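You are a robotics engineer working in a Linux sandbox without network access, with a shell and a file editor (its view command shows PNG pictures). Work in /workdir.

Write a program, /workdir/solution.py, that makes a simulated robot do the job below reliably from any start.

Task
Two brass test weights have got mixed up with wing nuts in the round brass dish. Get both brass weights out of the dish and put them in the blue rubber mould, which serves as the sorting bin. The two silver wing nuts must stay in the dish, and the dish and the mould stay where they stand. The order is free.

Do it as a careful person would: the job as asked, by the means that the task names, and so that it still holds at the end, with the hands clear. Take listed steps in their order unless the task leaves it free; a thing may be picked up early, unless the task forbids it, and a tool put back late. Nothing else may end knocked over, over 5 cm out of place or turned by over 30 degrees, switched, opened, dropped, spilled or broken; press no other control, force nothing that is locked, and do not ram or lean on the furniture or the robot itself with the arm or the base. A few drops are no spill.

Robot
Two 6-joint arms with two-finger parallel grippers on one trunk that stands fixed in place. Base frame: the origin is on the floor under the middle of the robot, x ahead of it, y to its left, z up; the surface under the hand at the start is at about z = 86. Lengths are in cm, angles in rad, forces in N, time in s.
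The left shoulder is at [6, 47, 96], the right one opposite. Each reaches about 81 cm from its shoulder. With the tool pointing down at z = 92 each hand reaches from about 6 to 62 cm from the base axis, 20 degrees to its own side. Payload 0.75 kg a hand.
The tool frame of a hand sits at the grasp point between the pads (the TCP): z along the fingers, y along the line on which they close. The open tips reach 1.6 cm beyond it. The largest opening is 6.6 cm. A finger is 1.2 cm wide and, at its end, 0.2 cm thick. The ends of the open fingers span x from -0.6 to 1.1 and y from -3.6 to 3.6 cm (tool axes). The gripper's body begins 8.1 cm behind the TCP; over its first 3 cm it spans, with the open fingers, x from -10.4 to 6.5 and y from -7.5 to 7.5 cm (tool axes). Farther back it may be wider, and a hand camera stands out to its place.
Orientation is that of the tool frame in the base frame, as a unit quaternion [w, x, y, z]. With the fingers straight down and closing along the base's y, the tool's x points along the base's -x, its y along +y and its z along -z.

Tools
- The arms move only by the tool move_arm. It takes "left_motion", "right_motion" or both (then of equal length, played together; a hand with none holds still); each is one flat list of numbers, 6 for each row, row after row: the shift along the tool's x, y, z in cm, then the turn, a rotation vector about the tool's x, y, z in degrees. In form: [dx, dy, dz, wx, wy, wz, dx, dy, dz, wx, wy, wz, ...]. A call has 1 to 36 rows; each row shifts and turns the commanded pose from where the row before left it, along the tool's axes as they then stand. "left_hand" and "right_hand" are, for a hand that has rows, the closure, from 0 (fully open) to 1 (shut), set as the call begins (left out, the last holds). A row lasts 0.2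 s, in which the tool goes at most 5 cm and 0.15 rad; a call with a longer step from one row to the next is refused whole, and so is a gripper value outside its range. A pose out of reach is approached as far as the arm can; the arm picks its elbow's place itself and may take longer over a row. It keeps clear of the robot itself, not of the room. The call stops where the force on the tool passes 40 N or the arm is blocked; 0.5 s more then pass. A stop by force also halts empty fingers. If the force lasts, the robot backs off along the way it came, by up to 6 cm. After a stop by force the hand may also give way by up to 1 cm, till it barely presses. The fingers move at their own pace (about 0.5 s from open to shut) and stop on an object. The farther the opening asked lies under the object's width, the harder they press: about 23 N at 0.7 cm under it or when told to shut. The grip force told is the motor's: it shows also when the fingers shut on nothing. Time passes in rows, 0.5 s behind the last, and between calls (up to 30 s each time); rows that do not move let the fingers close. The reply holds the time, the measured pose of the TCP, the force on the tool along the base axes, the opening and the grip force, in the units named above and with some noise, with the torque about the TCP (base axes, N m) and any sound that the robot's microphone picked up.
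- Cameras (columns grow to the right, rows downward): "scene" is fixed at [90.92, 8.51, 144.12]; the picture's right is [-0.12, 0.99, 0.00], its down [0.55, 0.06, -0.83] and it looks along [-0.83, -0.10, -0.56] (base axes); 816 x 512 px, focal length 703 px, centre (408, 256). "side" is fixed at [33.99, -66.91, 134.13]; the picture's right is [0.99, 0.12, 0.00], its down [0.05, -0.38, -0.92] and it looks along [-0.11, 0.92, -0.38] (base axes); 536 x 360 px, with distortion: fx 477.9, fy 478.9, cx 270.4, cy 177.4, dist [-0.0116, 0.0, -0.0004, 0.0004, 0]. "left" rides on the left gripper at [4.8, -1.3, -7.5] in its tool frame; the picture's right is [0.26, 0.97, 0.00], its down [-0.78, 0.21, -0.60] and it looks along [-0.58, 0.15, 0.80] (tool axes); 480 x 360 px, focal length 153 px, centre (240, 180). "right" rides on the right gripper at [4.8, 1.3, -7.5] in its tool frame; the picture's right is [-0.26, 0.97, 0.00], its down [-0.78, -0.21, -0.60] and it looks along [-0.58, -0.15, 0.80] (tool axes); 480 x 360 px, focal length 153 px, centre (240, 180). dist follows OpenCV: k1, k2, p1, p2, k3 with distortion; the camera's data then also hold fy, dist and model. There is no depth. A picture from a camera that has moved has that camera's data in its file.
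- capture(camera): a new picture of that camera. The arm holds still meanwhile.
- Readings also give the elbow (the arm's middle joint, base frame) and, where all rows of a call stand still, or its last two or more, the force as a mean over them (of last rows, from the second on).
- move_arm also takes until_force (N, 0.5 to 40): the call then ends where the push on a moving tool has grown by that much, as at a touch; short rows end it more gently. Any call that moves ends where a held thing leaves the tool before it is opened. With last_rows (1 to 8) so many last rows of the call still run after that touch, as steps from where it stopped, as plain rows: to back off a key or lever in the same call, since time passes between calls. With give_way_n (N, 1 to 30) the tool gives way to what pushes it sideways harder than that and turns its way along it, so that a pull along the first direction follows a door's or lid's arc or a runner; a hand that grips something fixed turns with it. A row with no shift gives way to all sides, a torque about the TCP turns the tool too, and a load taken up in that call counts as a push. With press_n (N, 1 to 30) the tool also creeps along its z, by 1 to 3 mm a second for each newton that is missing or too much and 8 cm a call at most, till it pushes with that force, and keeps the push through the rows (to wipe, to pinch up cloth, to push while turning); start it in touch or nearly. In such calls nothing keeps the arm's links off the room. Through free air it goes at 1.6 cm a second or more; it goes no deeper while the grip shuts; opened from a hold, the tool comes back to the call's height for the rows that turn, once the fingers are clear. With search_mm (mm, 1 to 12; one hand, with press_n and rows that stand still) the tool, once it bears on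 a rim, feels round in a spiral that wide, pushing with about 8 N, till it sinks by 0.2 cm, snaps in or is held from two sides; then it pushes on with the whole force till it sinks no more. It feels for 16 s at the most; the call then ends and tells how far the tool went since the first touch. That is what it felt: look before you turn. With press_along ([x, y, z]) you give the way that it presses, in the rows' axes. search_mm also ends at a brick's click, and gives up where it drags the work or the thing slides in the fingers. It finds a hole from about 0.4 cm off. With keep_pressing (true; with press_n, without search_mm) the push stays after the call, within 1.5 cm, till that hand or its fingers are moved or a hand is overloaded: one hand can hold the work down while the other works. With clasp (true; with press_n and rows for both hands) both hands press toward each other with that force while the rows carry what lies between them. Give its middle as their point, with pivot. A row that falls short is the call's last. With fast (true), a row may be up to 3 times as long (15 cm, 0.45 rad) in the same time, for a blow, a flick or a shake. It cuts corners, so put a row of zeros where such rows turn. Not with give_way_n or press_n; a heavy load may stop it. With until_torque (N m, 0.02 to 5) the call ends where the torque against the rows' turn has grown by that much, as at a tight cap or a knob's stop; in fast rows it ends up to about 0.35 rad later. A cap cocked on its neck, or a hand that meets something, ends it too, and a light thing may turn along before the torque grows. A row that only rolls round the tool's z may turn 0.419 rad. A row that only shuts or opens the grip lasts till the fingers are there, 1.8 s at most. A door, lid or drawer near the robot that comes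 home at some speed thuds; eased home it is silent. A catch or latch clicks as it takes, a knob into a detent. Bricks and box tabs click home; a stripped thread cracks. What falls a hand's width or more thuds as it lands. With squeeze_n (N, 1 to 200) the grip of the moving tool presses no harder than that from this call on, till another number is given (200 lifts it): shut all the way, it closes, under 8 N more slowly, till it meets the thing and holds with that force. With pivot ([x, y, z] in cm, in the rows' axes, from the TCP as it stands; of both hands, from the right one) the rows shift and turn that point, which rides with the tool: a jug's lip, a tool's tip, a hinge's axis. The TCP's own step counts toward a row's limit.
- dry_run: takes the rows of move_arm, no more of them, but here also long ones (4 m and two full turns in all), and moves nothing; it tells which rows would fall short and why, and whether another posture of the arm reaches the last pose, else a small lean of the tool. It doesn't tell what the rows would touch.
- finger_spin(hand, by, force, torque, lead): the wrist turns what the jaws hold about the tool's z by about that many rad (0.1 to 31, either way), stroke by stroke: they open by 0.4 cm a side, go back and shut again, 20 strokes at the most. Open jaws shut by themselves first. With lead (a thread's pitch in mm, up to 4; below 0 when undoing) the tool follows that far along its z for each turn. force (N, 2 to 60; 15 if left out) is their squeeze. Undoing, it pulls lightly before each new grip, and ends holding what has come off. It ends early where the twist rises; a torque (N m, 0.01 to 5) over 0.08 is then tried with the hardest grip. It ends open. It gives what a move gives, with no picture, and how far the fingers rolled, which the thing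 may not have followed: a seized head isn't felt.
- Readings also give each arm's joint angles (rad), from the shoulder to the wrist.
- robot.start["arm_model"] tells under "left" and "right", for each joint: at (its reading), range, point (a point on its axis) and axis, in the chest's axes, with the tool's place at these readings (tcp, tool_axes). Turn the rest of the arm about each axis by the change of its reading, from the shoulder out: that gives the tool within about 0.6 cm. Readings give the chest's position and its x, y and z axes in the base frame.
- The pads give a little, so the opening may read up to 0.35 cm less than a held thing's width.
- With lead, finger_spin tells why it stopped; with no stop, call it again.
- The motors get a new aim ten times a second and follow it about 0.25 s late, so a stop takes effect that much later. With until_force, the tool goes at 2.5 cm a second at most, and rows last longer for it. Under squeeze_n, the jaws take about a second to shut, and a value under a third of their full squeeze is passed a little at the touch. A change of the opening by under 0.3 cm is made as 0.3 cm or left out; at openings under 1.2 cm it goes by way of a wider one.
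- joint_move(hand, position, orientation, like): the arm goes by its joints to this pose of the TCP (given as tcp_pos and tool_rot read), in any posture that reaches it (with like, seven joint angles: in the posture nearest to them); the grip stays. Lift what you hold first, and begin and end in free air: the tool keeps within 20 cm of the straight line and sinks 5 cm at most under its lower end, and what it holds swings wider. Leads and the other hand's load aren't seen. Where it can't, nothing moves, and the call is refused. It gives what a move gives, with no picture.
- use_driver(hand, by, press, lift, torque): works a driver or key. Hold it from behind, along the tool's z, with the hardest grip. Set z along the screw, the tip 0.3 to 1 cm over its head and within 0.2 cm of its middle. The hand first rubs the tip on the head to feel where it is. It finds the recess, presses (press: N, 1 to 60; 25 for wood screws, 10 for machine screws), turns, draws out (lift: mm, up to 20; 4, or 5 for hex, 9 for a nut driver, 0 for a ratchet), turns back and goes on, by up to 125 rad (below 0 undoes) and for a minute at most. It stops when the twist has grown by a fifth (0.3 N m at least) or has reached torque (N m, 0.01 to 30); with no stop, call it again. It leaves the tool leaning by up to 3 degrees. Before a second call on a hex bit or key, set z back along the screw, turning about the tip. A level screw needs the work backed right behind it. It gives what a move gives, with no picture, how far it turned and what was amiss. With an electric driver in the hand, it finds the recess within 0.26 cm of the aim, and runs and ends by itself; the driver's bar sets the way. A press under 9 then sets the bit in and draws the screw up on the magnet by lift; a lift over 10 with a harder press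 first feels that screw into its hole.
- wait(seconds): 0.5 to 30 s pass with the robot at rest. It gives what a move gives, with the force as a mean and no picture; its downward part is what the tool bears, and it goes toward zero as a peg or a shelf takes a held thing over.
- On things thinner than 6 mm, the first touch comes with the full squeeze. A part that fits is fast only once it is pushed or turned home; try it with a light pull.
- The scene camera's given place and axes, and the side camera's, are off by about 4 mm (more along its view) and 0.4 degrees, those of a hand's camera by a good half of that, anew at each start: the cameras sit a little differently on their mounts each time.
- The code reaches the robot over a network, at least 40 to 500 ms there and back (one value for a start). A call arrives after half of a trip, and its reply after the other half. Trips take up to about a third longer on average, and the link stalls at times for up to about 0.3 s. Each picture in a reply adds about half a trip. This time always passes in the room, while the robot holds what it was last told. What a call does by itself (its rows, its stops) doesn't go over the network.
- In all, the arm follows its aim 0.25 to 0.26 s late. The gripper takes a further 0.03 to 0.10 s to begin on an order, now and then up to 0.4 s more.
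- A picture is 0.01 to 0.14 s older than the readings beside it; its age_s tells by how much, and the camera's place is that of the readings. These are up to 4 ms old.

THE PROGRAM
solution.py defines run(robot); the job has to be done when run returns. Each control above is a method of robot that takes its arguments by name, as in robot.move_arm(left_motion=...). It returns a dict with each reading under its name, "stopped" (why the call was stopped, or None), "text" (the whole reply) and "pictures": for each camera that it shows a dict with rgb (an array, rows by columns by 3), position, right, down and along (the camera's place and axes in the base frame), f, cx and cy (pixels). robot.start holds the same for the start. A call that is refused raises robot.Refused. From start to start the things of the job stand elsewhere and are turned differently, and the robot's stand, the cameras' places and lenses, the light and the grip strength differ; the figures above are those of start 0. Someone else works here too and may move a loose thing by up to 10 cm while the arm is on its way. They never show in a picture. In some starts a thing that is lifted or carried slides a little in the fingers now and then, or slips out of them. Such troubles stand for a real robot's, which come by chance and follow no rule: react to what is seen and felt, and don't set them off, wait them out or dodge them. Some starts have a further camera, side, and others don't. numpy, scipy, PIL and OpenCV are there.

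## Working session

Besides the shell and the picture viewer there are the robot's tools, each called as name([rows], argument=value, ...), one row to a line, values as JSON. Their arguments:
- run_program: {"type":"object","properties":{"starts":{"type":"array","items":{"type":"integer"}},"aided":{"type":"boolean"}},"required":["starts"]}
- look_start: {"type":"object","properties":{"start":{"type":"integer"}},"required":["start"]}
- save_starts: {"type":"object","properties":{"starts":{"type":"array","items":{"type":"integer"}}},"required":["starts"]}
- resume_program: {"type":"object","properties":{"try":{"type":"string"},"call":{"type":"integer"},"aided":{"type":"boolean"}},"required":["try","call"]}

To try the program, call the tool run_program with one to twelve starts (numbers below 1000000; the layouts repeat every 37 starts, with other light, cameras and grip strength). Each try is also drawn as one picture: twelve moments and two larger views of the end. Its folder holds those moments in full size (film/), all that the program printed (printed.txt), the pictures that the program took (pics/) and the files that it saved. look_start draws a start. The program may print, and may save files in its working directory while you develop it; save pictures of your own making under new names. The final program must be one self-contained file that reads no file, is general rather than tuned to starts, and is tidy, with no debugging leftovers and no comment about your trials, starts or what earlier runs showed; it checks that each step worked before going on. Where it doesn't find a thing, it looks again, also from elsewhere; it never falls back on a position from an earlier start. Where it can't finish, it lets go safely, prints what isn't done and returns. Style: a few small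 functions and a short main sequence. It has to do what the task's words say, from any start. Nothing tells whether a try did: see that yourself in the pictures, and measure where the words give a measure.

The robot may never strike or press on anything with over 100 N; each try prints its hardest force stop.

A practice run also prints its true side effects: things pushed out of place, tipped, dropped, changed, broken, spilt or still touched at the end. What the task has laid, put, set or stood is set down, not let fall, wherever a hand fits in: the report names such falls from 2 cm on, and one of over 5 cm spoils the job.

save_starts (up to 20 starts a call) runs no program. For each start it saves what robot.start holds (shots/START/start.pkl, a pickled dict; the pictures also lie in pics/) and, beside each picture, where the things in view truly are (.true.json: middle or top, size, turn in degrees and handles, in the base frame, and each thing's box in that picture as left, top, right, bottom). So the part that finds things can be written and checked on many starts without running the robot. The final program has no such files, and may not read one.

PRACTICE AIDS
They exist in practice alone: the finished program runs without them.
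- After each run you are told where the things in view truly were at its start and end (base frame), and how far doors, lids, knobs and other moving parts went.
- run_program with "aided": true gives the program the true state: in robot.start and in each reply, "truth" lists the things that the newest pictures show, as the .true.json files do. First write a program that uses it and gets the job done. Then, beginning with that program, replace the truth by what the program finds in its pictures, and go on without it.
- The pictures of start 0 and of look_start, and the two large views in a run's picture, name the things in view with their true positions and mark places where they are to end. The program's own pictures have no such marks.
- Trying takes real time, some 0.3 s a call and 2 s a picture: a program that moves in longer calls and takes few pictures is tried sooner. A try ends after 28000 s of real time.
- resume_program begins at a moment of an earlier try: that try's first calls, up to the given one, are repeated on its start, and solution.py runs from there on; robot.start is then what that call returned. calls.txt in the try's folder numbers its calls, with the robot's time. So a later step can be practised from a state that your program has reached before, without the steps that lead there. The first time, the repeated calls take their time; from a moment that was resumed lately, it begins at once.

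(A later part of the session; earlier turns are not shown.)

```bash
cd /workdir; sed -n 330,660p dev/main.py
```

```text
    first = pairs(view.level[None], guesses)
    states, stiffness = first.copy(), 1 / np.square(spread)
    for width in np.r_[np.geomspace(widest, 1, 4 + int(widest)), 1, 1]:
        pixels, normals, lengths = trace(states)
        offsets = np.linspace(-2, 2, 21) * width
        strength = view.edge(pixels[..., None] + offsets * normals[..., None], normals[..., None], 0.6 if width < 4 else 1.5)
        pull = np.maximum(strength, 0) ** 3 * np.exp(-0.5 * (offsets / width) ** 2)
        shift = dot(pull, offsets) / (pull.sum(-1) + 1e-9)
        trust = lengths / 5 * np.minimum(pull.max(-1), 0.5) / (width ** 2 + 2 * shift ** 2)
        slopes = np.stack([((trace(states + step)[0] - pixels) / normals).real * 1e4
                           for step in 1e-4 * np.eye(len(spread))], 1)
        normal = slopes * trust[:, None] @ slopes.transpose(0, 2, 1) + np.diag(stiffness)
        push = dot(slopes, (trust * shift)[:, None]) - stiffness * (states - first)
        states += np.linalg.solve(normal, push[..., None])[..., 0]
    seen = view.levelled(states[:, :3])
    scores = seen.match(outline(states[:, 3:], seen.eye), 0.6, least)
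    return states[scores.argmax(), :3], states[scores.argmax(), 3:], scores.max()


RIGID = np.full(3, 1e-4)


def find_vessel(view, kind, near, reach):
    """The vessel, or None where it isn't seen, and the view levelled against it."""
    places = disc(near, reach, 0.6)
    mouths = places[:, None] + disc(np.zeros(2), kind.half[1], kind.half[1] / 3)
    places = places[view.shows(view.masks[kind.colour], vec(mouths[..., 0], mouths[..., 1], kind.rim)).mean(1) > 0.15]
    if len(places):
        guesses = likely_poses(view, kind.outline, pairs(places, kind.turns), 5.0, 1.0, 0.4)
        level, pose, score = align(view, kind.outline, guesses, np.r_[view.slack, 2, 2, 0.2][:3 + guesses.shape[1]], 6, 0.4)
        dbg(f"      {kind.name} {pose} level {level[0]:.2f} {np.degrees(level[1:]).round(1)} score {score:.2f}")  # DBG
        if score > VESSEL_MATCH:
            return kind(pose), view.levelled(level)
    return None, view


def fit_weight(view, size, places, floor, lying):
    radius, body, _ = SIZES[size]
    weight = Weight(size, vec(*places[0], floor), UP)
    middles = vec(*places.T, floor + (radius if lying else body / 2))
    middles = middles[view.shows(1, middles)]
    if len(middles):
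        guesses = likely_poses(view, weight.outline, pairs(middles, heading(ring(18)) if lying else UP[None]), 1.5, 0.6, 0.8)
        _, pose, score = align(view, weight.outline, guesses, np.r_[RIGID, 0.5, 0.5, 0.1, [0.2 if lying else 0.02] * 3], 2, 0.8)
        weight = Weight(size, pose[:3], unit(pose[3:]), score - 0.1 * lying)
    return weight


def find_weights(view, sizes, places, floor):
    """The weights that stand or lie at any of the places, the clearest first."""
    if not len(places) or not sizes:
        return []
    fits = [fit_weight(view, size, places, floor, lying) for size in sizes for lying in (False, True)]
    best = max(fits, key=lambda weight: weight.score)
    dbg("      weights", [round(float(w.score), 2) for w in fits], best.size, best.middle, best.axis)  # DBG
    if best.score < WEIGHT_MATCH:
        return []
    return [best] + find_weights(view.without(view.cover(best.hull())), [s for s in sizes if s != best.size], places, floor)


def track_weight(view, weight, slack, rise, lean):
    """The weight as this view shows it, close to where it is expected."""
    steps = np.arange(-slack, slack + 0.1, 0.2)
    poses = pairs(weight.middle + grid(steps, steps, (-rise, 0, rise)), weight.axis[None])
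    guesses = likely_poses(view, weight.outline, poses, 1.5, 0.3, 0.6)
    _, pose, score = align(view, weight.outline, guesses, np.r_[RIGID, 0.5, 0.5, rise, [lean] * 3], 3, 0.6)
    dbg(f"      track {weight.size} by {pose[:3] - weight.middle} axis {unit(pose[3:])} score {score:.2f}")  # DBG
    return Weight(weight.size, pose[:3], unit(pose[3:]), score)


def find_nuts(view):
    """Points on the silver things in a view that shows only the inside of the dish."""
    rows, columns = np.nonzero(cv2.erode(view.masks["silver"] * view.clear, np.ones((2, 2))))
    rays = vec(columns - view.centre.real, rows - view.centre.imag, view.f) @ view.axes
    return np.unique(np.round(at_height(view.eye + rays, view.eye, NUT_TOP - 0.6) * 2) / 2, axis=0)


def find_bench(view, seeds):
    """The pixels of the smooth, wood-coloured patches in which many of the seed points lie."""
    plain = cv2.medianBlur(view.rgb, 7).astype(np.float32)
    red, green, blue = cv2.split(plain)
    slope = np.linalg.norm(cv2.morphologyEx(np.log(plain + 25), cv2.MORPH_GRADIENT, np.ones((3, 3))), axis=-1)
    wood = (red > 100) & (red > 0.97 * green) & (green > np.where(red < 235, 1.12, 1.02) * blue)
    patches, count = ndimage.label(wood & (slope < 0.13) & (view.clear > 0.5))
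    votes = np.bincount(view.sample(patches, view.project(seeds).round()).astype(int).ravel(), minlength=count + 1)
    votes[0] = 0
    return (votes > 0.15 * votes.max())[patches]


def mount_error(view, pos, rot, width):
    """How far a hand camera sits from its given place, told by the fingers' inner edges."""
    edges = finger_points(width, np.linspace(1.6, -2.0, 12))[:, ::2]
    tips = np.linspace(edges[:, 0, 0], edges[:, 1, 0], 6, axis=1)
    lines = [line[1:-1] for line in (*edges[0], *edges[1], *tips)]

    def outline(shifts, _):
        return join(*[(pos + (line - shifts[:, None]) @ rot.T, rot @ (line[1] - line[0]), True) for line in lines])

    _, shift, score = align(view, outline, grid(*[(-0.2, 0, 0.2)] * 3), np.r_[RIGID, 0.3, 0.3, 0.3], 4, 1)
    return shift if score > 0.6 else np.zeros(3)


# ---------------------------------------------------------------- moving

class Chain:
    """The joints of an arm, from its model."""

    def __init__(self, model, chest):
        self.used = np.any(model["axis"], axis=1)
        self.at, self.axes, self.points = (np.array(model[key], float)[self.used] for key in ("at", "axis", "point"))
        self.chest, self.tcp = np.array(chest, float), np.array(model["tcp"], float)
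        self.tool = Rotation.from_matrix(np.transpose(model["tool_axes"])).as_matrix()

    def forward(self, angles):
        """The tool's position and rotation, and how they change with each joint."""
        rot, shift, axes, points = np.eye(3), self.chest, [], []
        for axis, point, turn in zip(unit(self.axes), self.points, angles - self.at):
            axes.append(rot @ axis)
            points.append(rot @ point + shift)
            step = cv2.Rodrigues(axes[-1] * turn)[0]
            rot, shift = step @ rot, step @ (shift - points[-1]) + points[-1]
        pos = rot @ self.tcp + shift
        return pos, rot @ self.tool, np.c_[np.cross(axes, pos - np.array(points)), axes].T

    def inverse(self, pos, rot, angles):
        for _ in range(8):
            at, facing, slopes = self.forward(angles)
            step = np.linalg.lstsq(slopes, np.r_[pos - at, turn_between(facing, rot)], rcond=1e-4)[0]
            angles = angles + step / max(abs(step).max() / 0.15, 1)
        return angles


class Arm:
    """One arm. Its poses are true ones: the readings, corrected by the level from its last picture."""

    def __init__(self, robot, name):
        self.robot, self.name, self.reply = robot, name, robot.start
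        self.chain = Chain(robot.start["arm_model"][name], robot.start["chest position"])
        self.shoulder = self.chain.chest + self.chain.points[1]
        self.camera = np.array([5.3, 1.3 if name == "right" else -1.3, -8.1])
        self.level, self.holding, self.parked = np.zeros(3), None, False
        self.command, self.leads, self.limit = self.reading(), LEADS.copy(), EASY_STRETCH
        self.mount = mount_error(View(robot.start["pictures"][name]), *self.reading(), self.width)

    @property
    def width(self):
        return self.reply[f"{self.name}_gripper_width"]

    def reading(self):
        rot = Rotation.from_quat(np.roll(self.reply[f"{self.name}_tool_rot"], -1)).as_matrix()
        return np.array(self.reply[f"{self.name}_tcp_pos"], float), rot

    def angles(self):
        return self.chain.inverse(*self.reading(), np.array(self.reply[f"{self.name}_joint angles"])[self.chain.used])

    def pose(self):
        pos, rot = self.reading()
        return pos + self.level[0] * UP, tilt_of(self.level) @ rot

    def as_read(self, pos, rot):
        return pos - self.level[0] * UP, tilt_of(self.level).T @ rot

    def bearing(self, point):
        return np.arctan2(point[1] - self.shoulder[1], point[0] - self.shoulder[0])

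    def wrist(self, pos, rot):
        """Where the wrist is for a pose as read, from the shoulder."""
        return pos - HAND_LENGTH * rot[..., 2] - self.shoulder

    def stretch(self, pos, rot):
        return np.linalg.norm(self.wrist(*self.as_read(pos, rot)), axis=-1)

    def within_reach(self, pos, rot):
        wrist = self.wrist(pos, rot)
        excess = np.linalg.norm(wrist[:2]) - np.sqrt(self.limit ** 2 - wrist[2] ** 2)
        return pos - max(excess, 0) * unit(wrist * [1, 1, 0])

    def view(self):
        view = View(self.robot.capture(camera=self.name)["pictures"][self.name])
        pos, rot = self.reading()
        view.eye, view.pivot, view.slack = view.eye + rot @ self.mount, pos, np.array([0.4, 0.04, 0.04])
        for finger in finger_points(self.width, FINGER[:, 0]):
            view = view.without(view.cover(pos + finger @ rot.T), 3)
        return view.levelled(self.level)

    def send(self, rows, **options):
        """Play rows and tell whether they ran out. A stretched arm's own friction can read as a push and stop it."""
        self.reply = self.robot.move_arm(**{f"{self.name}_motion": np.ravel(rows).tolist()}, **options)
        stopped = self.reply["stopped"]
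        if stopped:
            self.command = self.reading()
            dbg("    STOP", self.stretch(*self.pose()), self.reply["text"][:330])  # DBG
        if self.holding and self.width < 0.6:
            self.holding = None
            raise Setback("the weight slipped out")
        if stopped and self.stretch(*self.pose()) < EASY_STRETCH - 1:
            raise Setback(f"the {self.name} arm stopped: {stopped}")
        return not stopped

    def rows_to(self, pos, rot):
        """Rows that take the commanded pose there."""
        start, frame = self.command
        shift, turn = pos - start, turn_between(frame, rot)
        count = int(max(np.linalg.norm(shift) / 4.8, np.linalg.norm(turn) / 0.145)) + 1
        frames = Rotation.from_rotvec(np.arange(count)[:, None] * turn / count).as_matrix() @ frame
        self.command = pos, rot
        return np.c_[shift @ frames, np.degrees(turn @ frames)] / count

    def glide(self, pos, rot, step):
        """Go straight to a pose as read. Each joint is commanded ahead by what its friction holds it back."""
        start, frame = self.reading()
        turn = turn_between(frame, rot)
        count = int(max(np.linalg.norm(pos - start) / step, np.linalg.norm(turn) / 0.1)) + 1
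        angles = since = self.angles()
        lead, way, rows = self.chain.inverse(*self.command, angles) - angles, np.zeros(6), []
        for share in np.arange(1, count + 1) / count:
            place, facing = start + share * (pos - start), cv2.Rodrigues(share * turn)[0] @ frame
            angles = self.chain.inverse(self.within_reach(place, facing), facing, angles)
            moving = abs(angles - since) > 0.002
            way, since = np.where(moving, np.sign(angles - since), way), np.where(moving, angles, since)
            load = np.r_[1, max(apart(self.wrist(place, facing), np.zeros(2)) / 52, 0.4), np.ones(4)]
            lead = np.select([way < 0, way > 0], load * self.leads, np.clip(lead, *load * self.leads))
            rows.extend(self.rows_to(*self.chain.forward(angles + lead)[:2]))
        self.parked = False
        if all(self.send(rows[first:first + 36]) for first in range(0, len(rows), 36)):
            learned = self.leads + 0.6 * (angles - self.angles()) * [way < 0, way > 0]
            self.leads = np.clip(learned, LEADS - LEAD_RANGE, LEADS + LEAD_RANGE)
        MOVES.append((self.name, pos - start, self.reading()[0] - self.within_reach(pos, rot), way, angles - self.angles(), self.leads, self.reply["clock"]))  # DBG

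    def go(self, pos, rot, step, tolerance):
        """Glide till the tool is as near to a pose as it reaches, three times at most; tell whether it is."""
        pos, rot = self.as_read(pos, rot)
        for tries in range(4):
            at, facing = self.reading()
            there = np.linalg.norm(self.within_reach(pos, rot) - at) < tolerance
            if tries and step < 1: dbg("      err", at - self.within_reach(pos, rot))  # DBG
            if tries == 3 or there and np.linalg.norm(turn_between(facing, rot)) < 0.02 + tolerance / 10:
                return there
            self.glide(pos, rot, step)

    def rise(self, z):
        pos, rot = self.pose()
        if pos[2] < z and not self.go(vec(*pos[:2], z), rot, 1.0, 1.0):
            raise Setback(f"the {self.name} arm cannot rise")

    def safe_height(self, rot):
        """An empty hand crosses over everything. A weight is carried low, just over the rims."""
        if not self.holding:
            return HIGH
        return max(Dish.rim + 1.5 - (self.holding.hull() @ rot[2]).min(), TALLEST + 0.5 - self.camera @ rot[2])

    def travel(self, pos, rot):
        """Cross to above a pose."""
        height = max(self.safe_height(rot), self.safe_height(self.pose()[1]))
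        if apart(pos, self.pose()[0]) > 5 or np.linalg.norm(turn_between(self.pose()[1], rot)) > 0.4:
            self.rise(height)
            self.limit = EASY_STRETCH
            if not self.go(vec(*pos[:2], max(pos[2], height)), rot, 2.0 if self.holding else 3.0, 2.0):
                raise Setback(f"the {self.name} arm is held up")

    def approach(self, pos, rot, height):
        """Come to a height over a pose, stretched no farther than that pose needs."""
        self.limit = np.clip(self.stretch(pos, rot), EASY_STRETCH, FULL_STRETCH)
        self.go(pos + height * UP, rot, 0.9, 0.22 + 0.1 * height)
        dbg(f"    at +{height}: {self.pose()[0]} stretch {self.stretch(*self.pose()):.2f} t {self.reply['clock']}")  # DBG

    def grip(self, width):
        self.holding = None
        self.send(np.zeros((3, 6)), **{f"{self.name}_hand": float(np.clip(1 - width / FULL_OPENING, 0, 1))})

    def park(self):
        if not self.parked and not self.holding:
            place = vec(24, 0.7 * self.shoulder[1], 108)
            self.travel(place, tool_rotation(self.bearing(place), 0.0))
            self.parked = True


# ---------------------------------------------------------------- planning

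class Scene:
    """What has been seen: vessels, weights, nuts, and for each cell of the bench how high things may reach there."""
    cells = vec(*np.mgrid[10:91, -60:61], BENCH)

    def __init__(self):
        self.vessels, self.weights, self.nuts = {}, {}, np.zeros((0, 3))
        self.bare, self.tops = np.zeros(self.cells.shape[:2], bool), np.full(self.cells.shape[:2], TALLEST)

    def cell(self, points):
        index = np.clip(np.round(points[..., :2] - self.cells[0, 0, :2]), 0, np.array(self.bare.shape) - 1).astype(int)
        return index[..., 0], index[..., 1]

    def vessel_at(self, point):
        return next((vessel for vessel in self.vessels.values() if vessel.outside(point) < 0), None)

    def floor_at(self, point):
        vessel = self.vessel_at(point)
        return vessel.floor if vessel else BENCH

    def missing(self):
        return [size for size in SIZES if size not in self.weights]

    def unsorted(self):
        return [weight for weight in self.weights.values() if not isinstance(self.vessel_at(weight.middle), Mould)]

    def update(self, vessel):
        """Take a vessel's new pose; what was in it goes along."""
        old = self.vessels.get(type(vessel), vessel)
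        shift = vessel.middle - old.middle
        self.weights = {size: w.moved(shift) if old.outside(w.middle) < 0 else w for size, w in self.weights.items()}
        if isinstance(vessel, Dish):
            self.nuts = self.nuts + shift
        self.vessels[type(vessel)] = vessel

    def hidden(self, view):
        return np.any([view.cover(vessel.hull()) for vessel in self.vessels.values()], 0)

    def only(self, view, vessel):
        """The view cut down to the inside of a vessel or, for None, to the open bench."""
        return view.without(~view.cover(vessel.contour(vessel.rim, vessel.wall + 0.15)) if vessel else self.hidden(view), 1)

    def wood(self, view):
        seeds = [vessel.contour(BENCH, -gap) for vessel in self.vessels.values() for gap in (2, 4, 6)]
        return find_bench(self.only(view, None), np.concatenate(seeds + [self.cells[self.bare][::10]]))

    def chart(self, view):
        """Lower the tops wherever the view looks past them onto the bench or a vessel; give the cells it shows bare."""
        wood = self.wood(view)
        low = ndimage.binary_erosion(ndimage.binary_closing(wood | self.hidden(view), iterations=2), iterations=3)
        for height in range(0, 14, 2):
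            self.tops = np.minimum(self.tops, np.where(view.shows(low, self.cells + height * UP), BENCH + height, TALLEST))
```

```bash
cd /workdir; sed -n 660,1100p dev/main.py
```

```text
            self.tops = np.minimum(self.tops, np.where(view.shows(low, self.cells + height * UP), BENCH + height, TALLEST))
        return view.shows(ndimage.binary_closing(wood, iterations=2), self.cells)

    def chart_anew(self, views):
        self.tops[:] = TALLEST
        self.bare = np.any([self.chart(view) for view in views], 0)
        if self.bare.any():
            bench = cv2.fillConvexPoly(np.zeros(self.bare.shape), cv2.convexHull(cv2.findNonZero(np.uint8(self.bare))), 1)
            self.tops[(np.cumsum(bench, 0) == 0) & bench.any(0)] = BENCH

    def note_nuts(self, view):
        view = self.only(view, self.vessels[Dish])
        self.nuts = np.r_[self.nuts[~view.shows(1, self.nuts)] if len(self.nuts) else self.nuts, find_nuts(view)]

    def find_missing(self, view, vessel, near):
        """The missing weights that a view shows in a vessel or, for None, on the bench near a point."""
        if vessel:
            places = disc(vessel.middle, 6, 0.33)
            places = places[vessel.outside(places) < -vessel.wall - 0.9]
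        else:
            places = disc(near, WORK_RADIUS if near is WORK_MIDDLE else 14, 0.33)
            places = places[ndimage.binary_dilation(self.bare, iterations=6)[self.cell(places)] & (self.tops[self.cell(places)] < TALLEST - 3)]
            places = places[self.only(view, None).shows(view.masks["brass"] & ~self.wood(view), vec(*places.T, BENCH + 1.2))]
        view = self.only(view, vessel)
        if isinstance(vessel, Dish):
            view = view.without(view.masks["silver"])
        for weight in self.weights.values():
            view = view.without(view.cover(weight.hull()))
        return find_weights(view, self.missing(), places, vessel.floor if vessel else BENCH)

    def gap(self, points, camera, target, size):
        """The least gap from each set of points, and from each camera's housing, to all but the weight of this size."""
        z = points[..., 2]
        gaps = [z - self.floor_at(target) + 0.4] + [w.gap(points) for w in self.weights.values() if w.size != size]
        for vessel in self.vessels.values():
            outside, beside = vessel.outside(points), abs(vessel.outside(camera) + vessel.wall / 2) - vessel.wall / 2
            gaps.append(np.maximum(-outside - vessel.wall if vessel.outside(target) < 0 else outside, z - vessel.rim))
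            gaps.append(np.maximum(beside, camera[..., 2] - vessel.rim) - 1.1 + 0 * z)
        if len(self.nuts):
            low, near = z < NUT_TOP + 0.8, np.full(z.shape, 9.0)
            near[low] = cKDTree(self.nuts[:, :2]).query(points[low][:, :2])[0]
            gaps.append(np.maximum(1.5 * (near - 0.5), z - NUT_TOP))
        return np.min(gaps, axis=(0, 2))

    def risk(self, arm, pos, rot, width, weight, goal=None):
        """What speaks against each tool pose at a weight, or with it at a goal: a long stretch and tight gaps."""
        pos, rot, load = pos[:, None], rot[:, None], [] if goal is None else [weight.hull()]
        fingers = FINGER_BACKS + np.sign(FINGER_BACKS) * vec(0, width[:, None] / 2, 0)
        fingers, body, camera = (pos + turned(rot, part) for part in (fingers, HAND_BODY, arm.camera))
        gap = self.gap(np.concatenate([fingers, body] + load, 1), camera, goal if load else weight.middle, weight.size)
        upper = np.concatenate([fingers[:, 8::9], body, camera - UP], 1)
        tall = np.clip(ndimage.maximum_filter(self.tops, 3)[self.cell(upper)] - np.maximum(upper[..., 2], BENCH + 6), 0, 2).sum(1)
        stretch = arm.stretch(pos, rot)[:, 0]
        self.info = f"gap {gap[0]:.2f} tall {tall[0]:.1f} stretch {stretch[0]:.1f} pos {pos[0, 0]}"  # DBG
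        return (10 * np.maximum(0.8 - gap, 0) ** 2 + 2 * np.log1p(tall)
                + 0.25 * np.maximum(stretch - 56.5, 0) ** 2 + 8 * np.maximum(stretch - 58.6, 0) ** 2)

    def handover_spot(self, arms):
        """A bare place on the bench that both arms reach well, or None."""
        room = ndimage.distance_transform_edt(self.bare)
        gap = np.min([vessel.outside(self.cells) for vessel in self.vessels.values()], 0)
        reach = np.max([apart(self.cells, arm.shoulder) for arm in arms], 0)
        cost = (np.maximum(reach - 58, 0) / 5) ** 2 + 0.3 * np.maximum(9 - room, 0) ** 2 + 0.3 * np.maximum(7 - gap, 0) ** 2
        cost[room < 3.5] = np.inf
        dbg(f"    handover {self.cells.reshape(-1, 3)[cost.argmin()]} cost {cost.min():.1f} room {room.ravel()[cost.argmin()]:.1f} gap {gap.ravel()[cost.argmin()]:.1f}")  # DBG
        return self.cells.reshape(-1, 3)[cost.argmin()] if np.isfinite(cost.min()) else None


# A grasp: yaw from the arm's bearing, pitch, play of the opening, depth of the fingertips, place across them.
GRASP = [(-1.6, 1.6), (-0.5, 1.0), (0.8, 1.7), (0.55, 1.6), (0.2, 0.75)]
# A set-down: yaw, pitch, play, height over the floor, x and y from the mould's middle.
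SET_DOWN = [(-1.6, 1.6), (-0.5, 1.0), (0.6, 1.2), (0.2, 3.5), (-4.5, 4.5), (-4.5, 4.5)]


def optimise(cost, limits, near=None):
    """The least cost within the limits, or near a point, and where it lies; each round varies the best points so far."""
    random, (low, high) = np.random.default_rng(0), np.transpose(limits)
    if near is not None:
        low, high = np.clip([near - 0.12 * (high - low), near + 0.12 * (high - low)], low, high)
    points = random.uniform(low, high, (2000, len(low)))
    for _ in range(28 if near is None else 12):
        best = points[np.argsort(cost(points))[:20]]
        parents, one, other = random.choice(best, (3, 400))
        jumps = 0.5 * (high - low) * 0.02 ** random.random((400, 1)) * random.normal(size=parents.shape)
        children = parents + (one - other) * random.random((400, 1)) + jumps * (random.random(parents.shape) < 0.3)
        points = np.r_[best, np.clip(children, low, high)]
    return cost(points[:1])[0], points[0]


def grasp_pose(arm, weight, grasp):
    """The tool's position and rotation, and the weight's width between the fingers."""
    yaw, pitch, _, depth, across = grasp.T
    rot = tool_rotation(arm.bearing(weight.middle) + yaw, pitch)
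    reach = rot[..., 1] @ (weight.hull() - weight.middle).T
    top = SIZES[weight.size][1] / 2 if weight.upright else 0.3
    tips = vec(across, -(reach.max(-1) + reach.min(-1)) / 2, FINGERTIP)
    return weight.middle + vec(0, 0, top - depth) - turned(rot, tips), rot, np.ptp(reach, axis=-1)


def set_down_pose(scene, arm, held, spot, set_down):
    """The tool's position and rotation that put a held weight at a spot on the bench or, for None, in the mould."""
    yaw, pitch, _, drop, x, y = set_down.T
    middle = scene.vessels[Mould].middle if spot is None else spot
    rot = tool_rotation(arm.bearing(middle) + yaw, pitch)
    hull = held.moved(0, rot).hull()
    foot = vec(hull[..., 0].mean(-1), hull[..., 1].mean(-1), hull[..., 2].min(-1))
    return middle + vec(x * (spot is None), y * (spot is None), drop) - foot, rot


def set_down_cost(scene, arm, held, span, spot, set_downs):
    yaw, pitch, play, drop, x, y = set_downs.T
    pos, rot = set_down_pose(scene, arm, held, spot, set_downs)
    weight = held.moved(pos, rot)
    lean = np.arccos(np.clip(weight.axis[:, 2], -1, 1))
    first = spot is None and all(w in scene.unsorted() for w in scene.weights.values() if w.size != held.size)
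    return (scene.risk(arm, pos, rot, span + play, weight, scene.vessels[Mould].middle if spot is None else spot)
            + 0.2 * yaw ** 2 + (pitch / 0.6) ** 2 - 2 * (play - 1.2) + 1.5 * drop + 8 * np.maximum(drop - 1.2, 0) ** 2
            + (np.minimum(lean, abs(lean - np.pi / 2) + 0.1) / 0.2) ** 2 + first * np.maximum(2.3 - np.hypot(x, y), 0) ** 2)


def trip_cost(scene, arm, weight, spot, trips):
    """The cost of each grasp together with its set-down. A lying weight is best taken across, else by its ends."""
    grasps, set_downs = np.hsplit(trips, [len(GRASP)])
    yaw, pitch, play, depth, across = grasps.T
    pos, rot, span = grasp_pose(arm, weight, grasps)
    endwise = (rot[..., 1] @ weight.axis) ** 2
    cost = (scene.risk(arm, pos, rot, span + play, weight) + 0.2 * yaw ** 2 + (pitch / 0.6) ** 2 + 2 * (1.7 - play) ** 2
            + 8 * np.maximum(1.4 - depth, 0) ** 2 + 5 * (across - 0.4) ** 2 + 40 * endwise * (1 - endwise) + 3 * endwise)
    scene.info1 = scene.info  # DBG
    return cost + set_down_cost(scene, arm, weight.in_hand(pos, rot), span, spot, set_downs)


def plan_trip(scene, arm, weight, spot, near=None):
    cost, trip = optimise(lambda trips: trip_cost(scene, arm, weight, spot, trips), GRASP + SET_DOWN, near)
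    if cost < 60: dbg(f"    trip {arm.name} to {spot} cost {cost:.1f}: {np.degrees(trip[:2]).round()} {trip[2:5]} {scene.info1} -> {np.degrees(trip[5:7]).round()} {trip[7:]} {scene.info}")  # DBG
    return cost, trip


def plan_set_down(scene, arm, spot, near=None):
    cost, way = optimise(lambda ways: set_down_cost(scene, arm, arm.holding, arm.width + 0.1, spot, ways), SET_DOWN, near)
    dbg(f"    set down {arm.name} at {spot} cost {cost:.1f}: {np.degrees(way[:2]).round()} {way[2:]} {scene.info}")  # DBG
    return cost, way


def plan_route(scene, arms, weight):
    """The arm, its trip and, where the weight is better taken anew from the bench, the spot for that."""
    routes = [(*plan_trip(scene, arm, weight, None), arm, None) for arm in arms]
    spot = scene.handover_spot(arms) if min(route[0] for route in routes) > 8 else None
    if spot is not None and apart(spot, weight.middle) > 5:
        standing = Weight(weight.size, spot + SIZES[weight.size][1] / 2 * UP, UP)
        onward = min(plan_trip(scene, arm, standing, None)[0] for arm in arms) + 4
        for arm in arms:
            cost, trip = plan_trip(scene, arm, weight, spot)
            routes.append((cost + onward, trip, arm, spot))
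    cost, trip, arm, spot = min(routes, key=lambda route: route[0])
    dbg("    ROUTE", arm.name, spot, [round(float(r[0]), 1) for r in routes])  # DBG
    if cost > HOPELESS:
        raise Setback(f"no arm can bring the {weight.size} weight to the mould")
    return arm, trip, spot


# ---------------------------------------------------------------- the job

class Job:
    def __init__(self, robot):
        self.robot, self.scene = robot, Scene()
        self.arms = [Arm(robot, name) for name in HANDS]
        self.cameras = [name for name in robot.start["pictures"] if name not in HANDS]
        self.clue = None  # where a weight was last seen or held

    def holder(self):
        return next((arm for arm in self.arms if arm.holding), None)

    def nearest_arm(self, point):
        return min(self.arms, key=lambda arm: apart(arm.shoulder, point))

    def take_turn(self, arm):
        for other in self.arms:
            if other is not arm:
                other.park()

    def fixed_views(self):
        self.take_turn(None)
        return [View(self.robot.capture(camera=name)["pictures"][name]) for name in self.cameras]

    def overlook(self, arm, point, side):
        """Bring the hand's camera to where it looks down on the point, from the given side."""
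        self.take_turn(arm)
        if arm.width < FULL_OPENING - 0.5:
            arm.rise(BENCH + 9)
            arm.grip(FULL_OPENING)
        yaw, pitches = arm.bearing(point) + side, np.linspace(0.15, 0.5, 8)
        pos = vec(*point[:2], TALLEST - 1 if self.scene.vessel_at(point) else HIGH - 1) - 4 * heading(yaw)
        rot = tool_rotation(yaw, pitches[arm.stretch(pos, tool_rotation(yaw, pitches)) < EASY_STRETCH].min(initial=0.5))
        arm.travel(pos, rot)
        arm.go(pos, rot, 1.5, 1.0)

    def views_of_bench(self, fixed):
        """The fixed views, then as many from the hands as are asked for."""
        yield from fixed
        for y in () if self.holder() else (0, -14, 14):
            point = WORK_MIDDLE + [0, y, 0]
            self.overlook(self.nearest_arm(point), point, 0)
            yield self.nearest_arm(point).view()

    def survey(self):
        """Find the dish and the mould, and chart the bench round them."""
        fixed = self.fixed_views()
        for kind in (Dish, Mould):
            found = (find_vessel(view, kind, WORK_MIDDLE, WORK_RADIUS)[0] for view in self.views_of_bench(fixed))
            vessel = next(filter(None, found), self.scene.vessels.get(kind))
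            if not vessel:
                raise Setback(f"the {kind.name} is not in sight")
            self.scene.update(vessel)
        self.scene.chart_anew(fixed)

    def look(self, arm, point, reach):
        """A hand picture, levelled against the vessel next to a point, and that vessel if it is seen within the reach."""
        known = min(self.scene.vessels.values(), key=lambda vessel: vessel.outside(point))
        vessel, view = None, arm.view()
        if view.eye[2] > known.rim + 2.5:
            vessel, view = find_vessel(view, type(known), known.middle, reach)
        if vessel:
            self.scene.update(vessel)
            arm.level = view.level
        LOG.append((known.name, {k: v for k, v in view.__dict__.items() if k in ("rgb", "f", "centre", "eye", "axes", "pivot", "level")}, arm.name, arm.pose(), arm.width, [v.pose for v in self.scene.vessels.values()]))  # DBG
        return view, vessel

    def inspect(self, arm, point, side=0.0):
        """Look for the missing weights at a point. What is seen off to the side is looked at again from above."""
        scene = self.scene
        for _ in range(3):
            expected = scene.vessel_at(point)
            point = expected.middle if expected else point
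            dbg(f"  inspect {expected and expected.name} {point} {arm.name} {side} missing {scene.missing()}")  # DBG
            self.overlook(arm, point, side)
            view, vessel = self.look(arm, point, 13)
            if expected and not vessel:
                return
            if expected and apart(vessel.middle, point) > 3:
                point = vessel.middle
                continue
            if expected:
                scene.chart(view)
                if isinstance(vessel, Dish):
                    scene.note_nuts(view)
                scene.weights.update((weight.size, weight) for weight in scene.find_missing(view, vessel, point))
            for weight in scene.find_missing(view, None, point)[:1] if scene.missing() else ():
                if expected or apart(weight.middle, point) > 2.5:
                    point = weight.middle
                    break
                scene.weights[weight.size] = weight
            else:
                return

    def places_to_look(self):
        if self.clue is not None:
            yield self.clue
        yield from (vessel.middle for vessel in list(self.scene.vessels.values()))
        for view in self.fixed_views():
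            yield from (weight.middle for weight in self.scene.find_missing(view, None, WORK_MIDDLE))

    def search(self):
        """Look for the missing weights; from other sides too, unless there is other work to do first."""
        for side in (0.0, 0.9, -0.9):
            for point in self.places_to_look() if self.scene.missing() else ():
                self.inspect(self.nearest_arm(point), point, side)
                if not self.scene.missing():
                    break
            if self.scene.unsorted():
                break

    def follow(self, arm, weight, first):
        """The weight in a new hand picture."""
        scene, inside = self.scene, self.scene.vessel_at(weight.middle)
        view, vessel = self.look(arm, weight.middle, 2.5)
        if first and vessel and isinstance(inside, Dish):
            scene.note_nuts(view)
        expected = scene.weights[weight.size]
        view = scene.only(view, scene.vessel_at(expected.middle))
        if not first and view.shows(1, expected.hull()).mean() < 0.6:
            dbg("      hidden")  # DBG
            return expected
        seen = track_weight(view, expected, 1.6 if first and not inside else 0.6, 0.1 if vessel else 0.3, 0.02 if weight.upright else 0.1)
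        if seen.score < WEIGHT_MATCH - 0.1 or first and inside and not vessel:
            raise Setback(f"the {weight.size} weight is no longer where it was")
        scene.weights[weight.size] = seen
        return seen

    def pick(self, arm, weight, trip, spot):
        """Come down on a weight in steps, with a look after each, and lift it."""
        self.take_turn(arm)
        self.clue = weight.middle
        arm.travel(*grasp_pose(arm, weight, trip[:len(GRASP)])[:2])
        for height in (HOVER, 3.0, 1.0, 0.0):
            pos, rot, span = grasp_pose(arm, weight, trip[:len(GRASP)])
            if height > 1 and abs(arm.width - span - trip[2]) > 0.3:
                arm.grip(span + trip[2])
            arm.approach(pos, rot, height)
            weight = self.follow(arm, weight, height == HOVER)
            if height == HOVER:
                trip = plan_trip(self.scene, arm, weight, spot, trip)[1]
        pos, rot, span = grasp_pose(arm, weight, trip[:len(GRASP)])
        opening, miss = arm.width, arm.pose()[0] - pos
        dbg(f"    miss {miss}")  # DBG
        if apart(miss, np.zeros(2)) > 0.6 or miss[2] > trip[3] - 0.25:
            raise Setback("the fingers did not get round the weight")
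        held = weight.in_hand(*arm.pose())
        arm.grip(0)
        dbg(f"    gripped {arm.width} span {span:.2f} held {held.middle} {held.axis}")  # DBG
        if abs(arm.width - span + 0.1) > 0.5:
            arm.grip(opening)
            raise Setback("the grip missed the weight's body")
        del self.scene.weights[weight.size]
        arm.holding = held.moved(vec(0, -held.hull()[:, 1].max() / 2 - held.hull()[:, 1].min() / 2, 0))
        arm.rise(pos[2] + HOVER)

    def check_hold(self, arm, view):
        """See how the weight sits in the fingers."""
        seen = track_weight(view, arm.holding.moved(*arm.pose()), 0.4, 0.3, 0.15)
        if seen.score > WEIGHT_MATCH:
            arm.holding = seen.in_hand(*arm.pose())
        dbg(f"    hold {arm.holding.middle} {arm.holding.axis} width {arm.width}")  # DBG

    def put(self, arm, spot):
        """Lower the held weight in steps to a spot on the bench or, for None, into the mould, and let go."""
        scene = self.scene
        self.take_turn(arm)
        cost, way = plan_set_down(scene, arm, spot)
        if spot is None and cost > HOPELESS / 2:
            spot = scene.handover_spot(self.arms)
            cost, way = plan_set_down(scene, arm, spot)
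        if cost > HOPELESS:
            raise Setback("there is no place to set the weight down")
        arm.travel(*set_down_pose(scene, arm, arm.holding, spot, way))
        for height in (HOVER, 3.0, 1.0, 0.0):
            arm.approach(*set_down_pose(scene, arm, arm.holding, spot, way), height)
            view, vessel = self.look(arm, scene.vessels[Mould].middle if spot is None else spot, 2.5) if height else (arm.view(), True)
            if spot is None and not vessel and height > 1:
                raise Setback("the mould is no longer where it was")
            self.check_hold(arm, view)
            if height > 1:
                way = plan_set_down(scene, arm, spot, way)[1]
        weight = arm.holding.moved(*arm.pose())
        fall = weight.hull()[:, 2].min() - scene.floor_at(weight.middle)
        dbg(f"    release at {weight.middle} {weight.axis} fall {fall:.2f}")  # DBG
        if fall > way[3] + 1.0 or spot is None and scene.vessels[Mould].outside(weight.middle) > -1.2:
            raise Setback("the weight did not get down to its place")
        arm.grip(arm.width + 0.1 + way[2])
        arm.rise(arm.pose()[0][2] + HOVER)
        scene.weights = {w.size: w for w in scene.weights.values() if spot is not None or w in scene.unsorted()}
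        self.clue = weight.middle
        self.inspect(arm, weight.middle)

    def sort_weights(self):
        """Carry weights till none is found outside the mould."""
        for _ in range(ATTEMPTS):
            arm, spot = self.holder(), None
            if not arm:
                self.search()
                if not self.scene.unsorted():
                    return
                weight = max(self.scene.unsorted(), key=lambda w: (not self.scene.vessel_at(w.middle), w.score))
                dbg(f"TRIP {weight.size} {weight.middle} {weight.axis}")  # DBG
                arm, trip, spot = plan_route(self.scene, self.arms, weight)
                self.pick(arm, weight, trip, spot)
            self.put(arm, spot)

    def back_off(self):
        """Lift the hands clear and forget what may have changed."""
        for arm in self.arms:
            if not arm.parked:
                self.clue = arm.pose()[0]
                arm.leads = LEADS.copy()
                with suppress(Setback):
                    arm.rise(arm.safe_height(arm.pose()[1]))
        if not self.holder():
            self.scene.weights = {}

    def finish(self):
        with suppress(Setback):
            self.take_turn(None)
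        left = self.scene.missing() + [weight.size for weight in self.scene.unsorted()]
        print(f"Not seen in the mould: the {' and the '.join(left)} weight." if left else "Both weights are in the mould.")


def run(robot):
    job = Job(robot)
    for _ in range(ATTEMPTS):
        try:
            job.survey()
            job.sort_weights()
            break
        except Setback as setback:
            print(f"Looking again: {setback}.")
            dbg("SETBACK", setback)  # DBG
            job.back_off()
    job.finish()


_run = run  # DBG
def run(robot):  # DBG
    try: _run(robot)  # DBG
    finally: pickle.dump((LOG, MOVES), open("log.pkl", "wb")); open("dbg.txt", "w").write("\n".join(TEXT) + "\n")  # DBG
```

```bash
cd /workdir; cat runs/013_start10/dbg.txt | cut -c1-200 | grep -v "err \[" | head -230
```

```text
      dish [62.36 -5.93] level 0.47 [0.3 0.1] score 1.15
      mould [54.66  7.07 -0.14] level 0.17 [-0.1 -0.1] score 1.05
  inspect dish [62.36 -5.93 86.4 ] right 0.0 missing ['large', 'small']
      dish [62.05 -7.18] level -0.46 [-3.   0.9] score 1.00
      weights [0.68, 0.41, 0.78, 0.58] small [64.36 -5.04 87.46] [-0. -0.  1.]
      weights [0.68, 0.41] large [59.58 -9.33 87.65] [-0. -0.  1.]
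TRIP small [64.36 -5.04 87.46] [-0. -0.  1.]
    trip right to None cost 17.8: [-14.  53.] [1.15 1.07 0.6 ] gap 0.12 tall 0.0 stretch 55.2 pos [63.5  -5.38 88.88] -> [14. 47.] [ 1.15  1.5  -0.8   1.93] gap 0.30 tall 0.0 stretch 58.7 pos [53.46  
    handover [40.  0. 86.] cost 0.0 room 9.0 gap 9.2
    trip left to None cost 3.3: [-41.  25.] [1.68 1.28 0.47] gap 1.06 tall 0.0 stretch 52.8 pos [40.02  0.24 88.47] -> [-47.  26.] [ 1.2   0.27 -1.05 -1.41] gap 0.60 tall 0.0 stretch 58.2 pos [53.59  
    trip right to None cost 11.7: [55. 36.] [1.62 1.06 0.71] gap 1.35 tall 0.0 stretch 51.9 pos [40.12 -0.36 88.74] -> [17. 47.] [ 1.05  1.41 -1.09  1.64] gap 0.34 tall 0.0 stretch 58.7 pos [53.33  8.
    trip right to [40.  0. 86.] cost 9.8: [-14.  49.] [1.02 1.43 0.27] gap 0.15 tall 0.0 stretch 56.0 pos [63.4  -5.42 88.33] -> [47. 44.] [1.2  0.3  0.05 3.61] gap 0.70 tall 0.0 stretch 48.9 pos [40.
    ROUTE right [40.  0. 86.] [119.6, 17.8, 125.4, 17.0]
    at +6.5: [63.36 -5.3  95.04] stretch 57.04 t 24.4
      dish [61.84 -7.31] level -0.74 [-3.9 -0.6] score 1.04
      track small by [ 0.    0.07 -0.13] axis [-0. -0.  1.] score 1.00
    trip right to [40.  0. 86.] cost 9.9: [-13.  49.] [1.01 1.41 0.22] gap 0.15 tall 0.0 stretch 55.9 pos [63.17 -5.52 88.19] -> [46. 45.] [ 1.2   0.32 -0.76  3.29] gap 0.72 tall 0.0 stretch 48.6 pos 
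    at +3.0: [63.01 -5.36 91.37] stretch 56.14 t 26.5
      track small by [-0.06 -0.03  0.07] axis [-0.01  0.    1.  ] score 1.08
    at +1.0: [63.25 -5.74 89.48] stretch 55.94 t 29.4
      hidden
    at +0.0: [63.35 -5.52 88.76] stretch 55.86 t 32.1
      hidden
    miss [0.24 0.02 0.5 ]
    gripped 2.09 span 2.18 held [0.49 0.06 1.51] [-0.76  0.01 -0.65]
    set down right at [40.  0. 86.] cost 2.5: [46. 44.] [1.2  0.32 0.81 2.23] gap 0.72 tall 0.0 stretch 49.0 pos [40.14 -0.75 88.89]
    at +6.5: [39.99 -0.96 94.7 ] stretch 50.10 t 43.7
      mould [54.95  6.05 -0.22] level -0.45 [-2.9 -0.4] score 1.11
      track small by [ 0.02  0.04 -0.12] axis [-0.01  0.17  0.99] score 1.08
    hold [ 0.55 -0.03  1.62] [-0.81 -0.02 -0.59] width 2.07
    set down right at [40.  0. 86.] cost 2.9: [46. 49.] [1.2  0.32 1.89 1.47] gap 0.72 tall 0.0 stretch 48.2 pos [40.11 -0.91 88.95]
    at +3.0: [40.11 -0.99 91.65] stretch 48.57 t 45.8
      track small by [-0.02  0.04 -0.03] axis [0.01 0.12 0.99] score 1.13
    hold [ 0.55 -0.02  1.67] [-0.82 -0.02 -0.57] width 2.07
    set down right at [40.  0. 86.] cost 3.0: [45. 50.] [1.2  0.33 1.47 0.65] gap 0.73 tall 0.0 stretch 48.0 pos [40.13 -0.98 88.97]
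    at +1.0: [40.14 -1.02 89.83] stretch 48.16 t 47.4
      track small by [0.01 0.04 0.02] axis [0.01 0.09 1.  ] score 1.13
    hold [ 0.5  -0.03  1.68] [-0.81 -0.03 -0.58] width 2.07
    at +0.0: [40.15 -1.05 88.79] stretch 47.95 t 48.3
      track small by [ 0.02 -0.04 -0.06] axis [-0.    0.12  0.99] score 1.09
    hold [ 0.58 -0.04  1.69] [-0.83 -0.01 -0.55] width 2.07
    release at [40.04 -0.15 87.25] [-0.    0.12  0.99] fall 0.08
  inspect None [40.04 -0.15 87.25] right 0.0 missing ['small']
      mould [54.52  6.53  2.96] level -0.24 [-3.  -0.2] score 0.99
      weights [0.8, 0.56] small [39.55  0.51 87.05] [ 0. -0.  1.]
TRIP small [39.55  0.51 87.05] [ 0. -0.  1.]
    trip left to None cost 3.7: [-57.  23.] [1.7  1.27 0.45] gap 1.07 tall 0.0 stretch 54.5 pos [39.63  0.7  88.47] -> [-41.  25.] [ 1.2   0.86 -1.32 -1.15] gap 0.63 tall 0.0 stretch 57.6 pos [53.16  
    trip right to None cost 10.8: [53. 37.] [1.49 1.09 0.62] gap 1.27 tall 0.0 stretch 51.7 pos [39.7   0.06 88.66] -> [13. 45.] [ 1.17  1.41 -0.92  1.72] gap 0.32 tall 0.0 stretch 58.6 pos [53.31  7.
    ROUTE left None [3.7, 10.8]
    at +6.5: [39.54  0.62 94.83] stretch 56.28 t 72.5
      track small by [ 0.12  0.03 -0.48] axis [-0. -0.  1.] score 0.93
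    trip left to None cost 3.9: [-55.  22.] [1.66 1.17 0.45] gap 0.70 tall 0.0 stretch 54.5 pos [39.73  0.7  88.1 ] -> [-40.  25.] [ 1.2   0.74 -1.3  -1.13] gap 0.63 tall 0.0 stretch 57.6 pos [53.18  
    at +3.0: [39.69  0.6  91.  ] stretch 55.21 t 74.9
      track small by [-0.4  -0.67  0.33] axis [-0. -0.  1.] score 0.10
SETBACK the small weight is no longer where it was
      dish [62.29 -5.67] level 0.46 [0.4 0.1] score 1.13
      mould [54.65  7.08 -0.14] level 0.17 [-0.1 -0.1] score 1.04
  inspect None [39.69  0.6  91.  ] left 0.0 missing ['large', 'small']
      mould [54.63  7.63 -0.15] level 0.26 [0.9 1.7] score 1.06
      weights [0.41, 0.3, 0.68, 0.54] small [46.67  1.2  87.04] [-0. -0.  1.]
      weights [0.0, 0.0] large [45.16  1.12 86.  ] [0. 0. 1.]
  inspect None [46.67  1.2  87.04] left 0.0 missing ['large', 'small']
      mould [53.77  7.26 -0.15] level 0.21 [0.6 3.4] score 1.12
      weights [0.34, 0.35, 0.76, 0.41] small [45.97  1.06 87.04] [-0. -0.  1.]
      weights [0.26, 0.31] large [46.57  8.32 87.3 ] [0.97 0.06 0.24]
  inspect dish [62.29 -5.67 86.4 ] right 0.0 missing ['large']
      dish [61.96 -7.07] level -0.66 [-3.4  0.6] score 1.10
      weights [0.84, 0.49] large [59.08 -8.56 87.64] [-0. -0.  1.]
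TRIP small [45.97  1.06 87.04] [-0. -0.  1.]
    trip left to None cost 2.1: [50. 22.] [1.7  1.38 0.37] gap 0.80 tall 0.0 stretch 56.5 pos [45.72  1.06 88.34] -> [-48.  22.] [ 1.2   0.24 -1.15 -1.36] gap 0.64 tall 0.0 stretch 57.1 pos [52.61  6.
    trip right to None cost 10.3: [-17.  36.] [1.65 1.14 0.75] gap 1.29 tall 0.0 stretch 51.0 pos [45.68  0.88 88.69] -> [13. 45.] [ 1.06  1.41 -0.95  1.68] gap 0.39 tall 0.0 stretch 58.7 pos [52.59  
    ROUTE left None [2.1, 10.3]
    at +6.5: [45.46  1.36 95.01] stretch 57.58 t 115.0
      mould [54.23  6.46  2.99] level 0.28 [-2.9  4.7] score 1.07
      track small by [ 0.41 -1.21  0.12] axis [ 0.01 -0.    1.  ] score 0.84
    trip left to None cost 2.8: [43. 25.] [1.65 1.36 0.39] gap 0.80 tall 0.0 stretch 56.7 pos [46.04 -0.12 88.46] -> [-46.  23.] [ 1.2   0.27 -1.05 -1.37] gap 0.65 tall 0.0 stretch 58.0 pos [53.16  5.
    at +3.0: [45.97 -0.34 91.55] stretch 57.30 t 117.8
      mould [54.4   6.39  2.98] level 0.30 [-3.8  4.9] score 0.94
      track small by [ 0.09 -0.11  0.15] axis [0.01 0.   1.  ] score 0.88
    at +1.0: [46.08 -0.34 89.64] stretch 57.28 t 119.3
      mould [54.5   6.36  3.  ] level 0.20 [-3.8  4.9] score 0.93
      track small by [-0.09 -0.01  0.14] axis [0.02 0.01 1.  ] score 1.01
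    at +0.0: [46.   -0.27 88.81] stretch 57.02 t 120.5
      mould [57.6   5.78  2.97] level 0.29 [-4.   6.1] score 0.97
      track small by [-0.02  0.01  0.12] axis [0.02 0.01 1.  ] score 0.82
    miss [-0.02 -0.04  0.02]
    gripped 2.1 span 2.16 held [0.22 0.05 1.34] [-0.43  0.01 -0.9 ]
    set down left at None cost 4.4: [-38.  29.] [ 1.2   1.07 -1.2  -1.36] gap 0.53 tall 0.0 stretch 58.4 pos [56.3   4.82 89.97]
    at +6.5: [54.85  5.79 96.24] stretch 58.39 t 129.2
      mould [58.98  7.79  2.13] level 0.25 [-4.2  6.4] score 0.42
SETBACK the mould is no longer where it was
      dish [62.27 -5.66] level 0.48 [0.4 0.2] score 1.13
      mould [54.58  6.96  2.99] level 0.13 [-0.2 -0. ] score 0.87
    set down left at None cost 2.0: [-45.  23.] [ 1.2   0.2  -1.02 -1.43] gap 0.60 tall 0.0 stretch 57.7 pos [53.52  5.89 89.1 ]
    at +6.5: [52.2   6.83 94.88] stretch 57.87 t 131.9
      mould [53.3   6.53  3.01] level 0.81 [-1.6  4.7] score 0.84
      track small by [-0.02 -0.1  -0.14] axis [ 0.05 -0.14  0.99] score 0.73
    hold [ 0.17 -0.03  1.51] [-0.49  0.05 -0.87] width 2.09
    set down left at None cost 1.7: [-55.  26.] [ 1.2   0.27 -1.48 -1.29] gap 0.67 tall 0.0 stretch 57.1 pos [51.86  5.79 89.33]
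    at +3.0: [51.75  5.83 92.45] stretch 57.48 t 135.7
      mould [53.33  6.32  3.01] level 0.92 [-2.1  3.9] score 0.96
      track small by [0.09 0.01 0.02] axis [ 0.01 -0.04  1.  ] score 0.85
    hold [0.18 0.05 1.48] [-0.48  0.03 -0.88] width 2.09
    set down left at None cost 1.8: [-50.  26.] [ 1.2   0.25 -1.15 -1.36] gap 0.65 tall 0.0 stretch 57.1 pos [52.12  5.48 89.28]
    at +1.0: [52.01  5.49 90.4 ] stretch 57.34 t 137.5
      mould [53.46  6.27  3.  ] level 0.80 [-2.3  3.1] score 0.95
      track small by [-0.04  0.05  0.  ] axis [ 0.02 -0.07  1.  ] score 0.82
    hold [0.23 0.01 1.45] [-0.49  0.03 -0.87] width 2.09
    at +0.0: [52.26  5.52 89.13] stretch 57.53 t 138.8
      track small by [-0.32 -0.67 -0.03] axis [0.16 0.13 0.98] score 0.69
    hold [-0.36 -0.3   1.77] [-0.31  0.16 -0.94] width 2.09
    release at [51.94  4.43 87.69] [0.16 0.13 0.98] fall -0.07
  inspect mould [53.46  6.27 86.5 ] left 0.0 missing ['small']
      mould [54.01  6.72  3.  ] level 0.37 [-1.8  2.2] score 1.17
      weights [1.04, 0.67] small [52.81  5.53 87.55] [-0. -0.  1.]
TRIP large [59.38 -7.15 87.64] [-0. -0.  1.]
    trip right to None cost 22.4: [-9. 26.] [1.39 0.55 0.74] gap -0.07 tall 0.0 stretch 58.6 pos [59.37 -7.16 90.11] -> [ 4. 42.] [ 1.2   0.98 -1.28  1.18] gap 0.55 tall 0.0 stretch 58.5 pos [52.43  7
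    handover [40.  0. 86.] cost 0.0 room 8.9 gap 8.5
    trip left to None cost 5.0: [-52.  13.] [1.7  1.26 0.43] gap 1.54 tall 0.0 stretch 56.7 pos [39.98 -0.06 88.89] -> [28. 15.] [ 0.68  1.21 -3.82  0.46] gap 0.43 tall 0.0 stretch 56.7 pos [50.21  7.
    trip right to None cost 8.6: [49. 37.] [1.7  1.16 0.66] gap 1.63 tall 0.0 stretch 50.8 pos [40.1  -0.43 89.02] -> [16. 44.] [ 1.2   1.34 -0.99  1.44] gap 0.46 tall 0.0 stretch 58.6 pos [52.77  7.6
    trip right to [40.  0. 86.] cost 16.0: [-9. 25.] [0.9  1.03 0.75] gap -0.20 tall 0.0 stretch 58.7 pos [59.39 -7.15 89.64] -> [-26.  21.] [1.2  0.34 3.56 3.54] gap 0.74 tall 0.0 stretch 52.4 pos [4
    ROUTE right None [75.1, 22.4, 81.1, 24.9]
    at +6.5: [57.89 -8.1  96.42] stretch 58.82 t 168.6
      dish [61.86 -6.83] level -0.65 [-2.7  0.7] score 1.06
      track large by [ 0.11 -0.04 -0.11] axis [-0. -0.  1.] score 0.80
    trip right to None cost 23.2: [-3. 23.] [1.5  0.55 0.74] gap -0.07 tall 0.0 stretch 58.6 pos [59.13 -8.34 90.  ] -> [ 0. 41.] [ 1.18  1.2  -1.57  1.2 ] gap 0.55 tall 0.0 stretch 58.6 pos [52.13  7
    at +3.0: [58.56 -8.57 93.1 ] stretch 58.60 t 171.1
      dish [61.79 -7.06] level -0.77 [-3.3  0.4] score 1.09
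      track large by [0.03 0.12 0.07] axis [-0.01 -0.    1.  ] score 0.88
    at +1.0: [58.86 -8.49 91.17] stretch 58.44 t 172.5
      dish [61.82 -7.08] level -0.81 [-3.4  0.1] score 1.11
      hidden
    at +0.0: [59.16 -8.45 90.26] stretch 58.51 t 173.7
      dish [61.67 -7.02] level -0.74 [-3.1  0.8] score 1.05
      hidden
    miss [ 0.2  -0.05  0.26]
    gripped 2.51 span 2.50 held [1.25 0.11 2.43] [-0.39  0.02 -0.92]
    set down right at None cost 6.9: [ 2. 41.] [ 1.2   0.62 -1.33  1.17] gap 0.53 tall 0.0 stretch 58.6 pos [52.43  7.56 91.35]
    at +6.5: [51.36  6.27 97.83] stretch 58.52 t 182.8
      mould [53.57  6.5   2.95] level -0.66 [-4.8  1.4] score 0.85
      track large by [0.2  0.19 0.07] axis [-0.2  -0.22  0.95] score 0.89
    hold [ 1.   -0.03  2.56] [-0.38  0.01 -0.93] width 2.51
    set down right at None cost 5.7: [ 5. 38.] [ 1.2   0.59 -1.19  1.2 ] gap 0.56 tall 0.0 stretch 58.5 pos [52.02  7.24 91.26]
    at +3.0: [51.61  6.8  94.45] stretch 58.53 t 184.9
      mould [53.65  6.6   2.95] level -0.70 [-5.   1.3] score 0.99
      track large by [ 0.12  0.17 -0.23] axis [-0.16 -0.19  0.97] score 0.94
    hold [ 0.98 -0.03  2.86] [-0.41  0.02 -0.91] width 2.51
    set down right at None cost 5.0: [11. 39.] [ 1.2   0.41 -1.18  1.23] gap 0.56 tall 0.0 stretch 58.5 pos [52.03  7.13 91.28]
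    at +1.0: [51.97  7.12 92.33] stretch 58.61 t 186.9
      mould [53.91  6.67  2.95] level -0.85 [-5.5  0.2] score 1.01
      track large by [-0.04 -0.05  0.19] axis [-0.17 -0.23  0.96] score 0.77
    hold [ 0.91 -0.03  2.67] [-0.38  0.01 -0.92] width 2.51
    at +0.0: [52.31  7.4  91.24] stretch 58.98 t 188.2
      track large by [0.12 0.29 0.11] axis [-0.22 -0.39  0.89] score 0.83
    hold [0.6  0.02 2.78] [-0.21 -0.01 -0.98] width 2.51
    release at [52.95  8.5  88.7 ] [-0.22 -0.39  0.89] fall 0.51
  inspect mould [53.91  6.67 86.5 ] right 0.0 missing ['large', 'small']
      mould [54.    6.62  2.96] level -0.19 [-5.   0.1] score 1.09
      weights [0.92, 0.55, 0.57, 0.5] large [53.18  8.54 87.76] [-0.  0.  1.]
      weights [0.3, 0.23] small [52.96  5.62 87.55] [-0. -0.  1.]
      weights [0.13, 0.18] small [53.91 -6.22 87.1 ] [-0.96  0.27  0.01]
  inspect mould [54.    6.62 86.5 ] left 0.0 missing ['small']
      mould [54.01  6.7   2.99] level 0.36 [-1.7  1.9] score 1.15
      weights [1.03, 0.64] small [52.8   5.5  87.55] [-0. -0.  1.]
```

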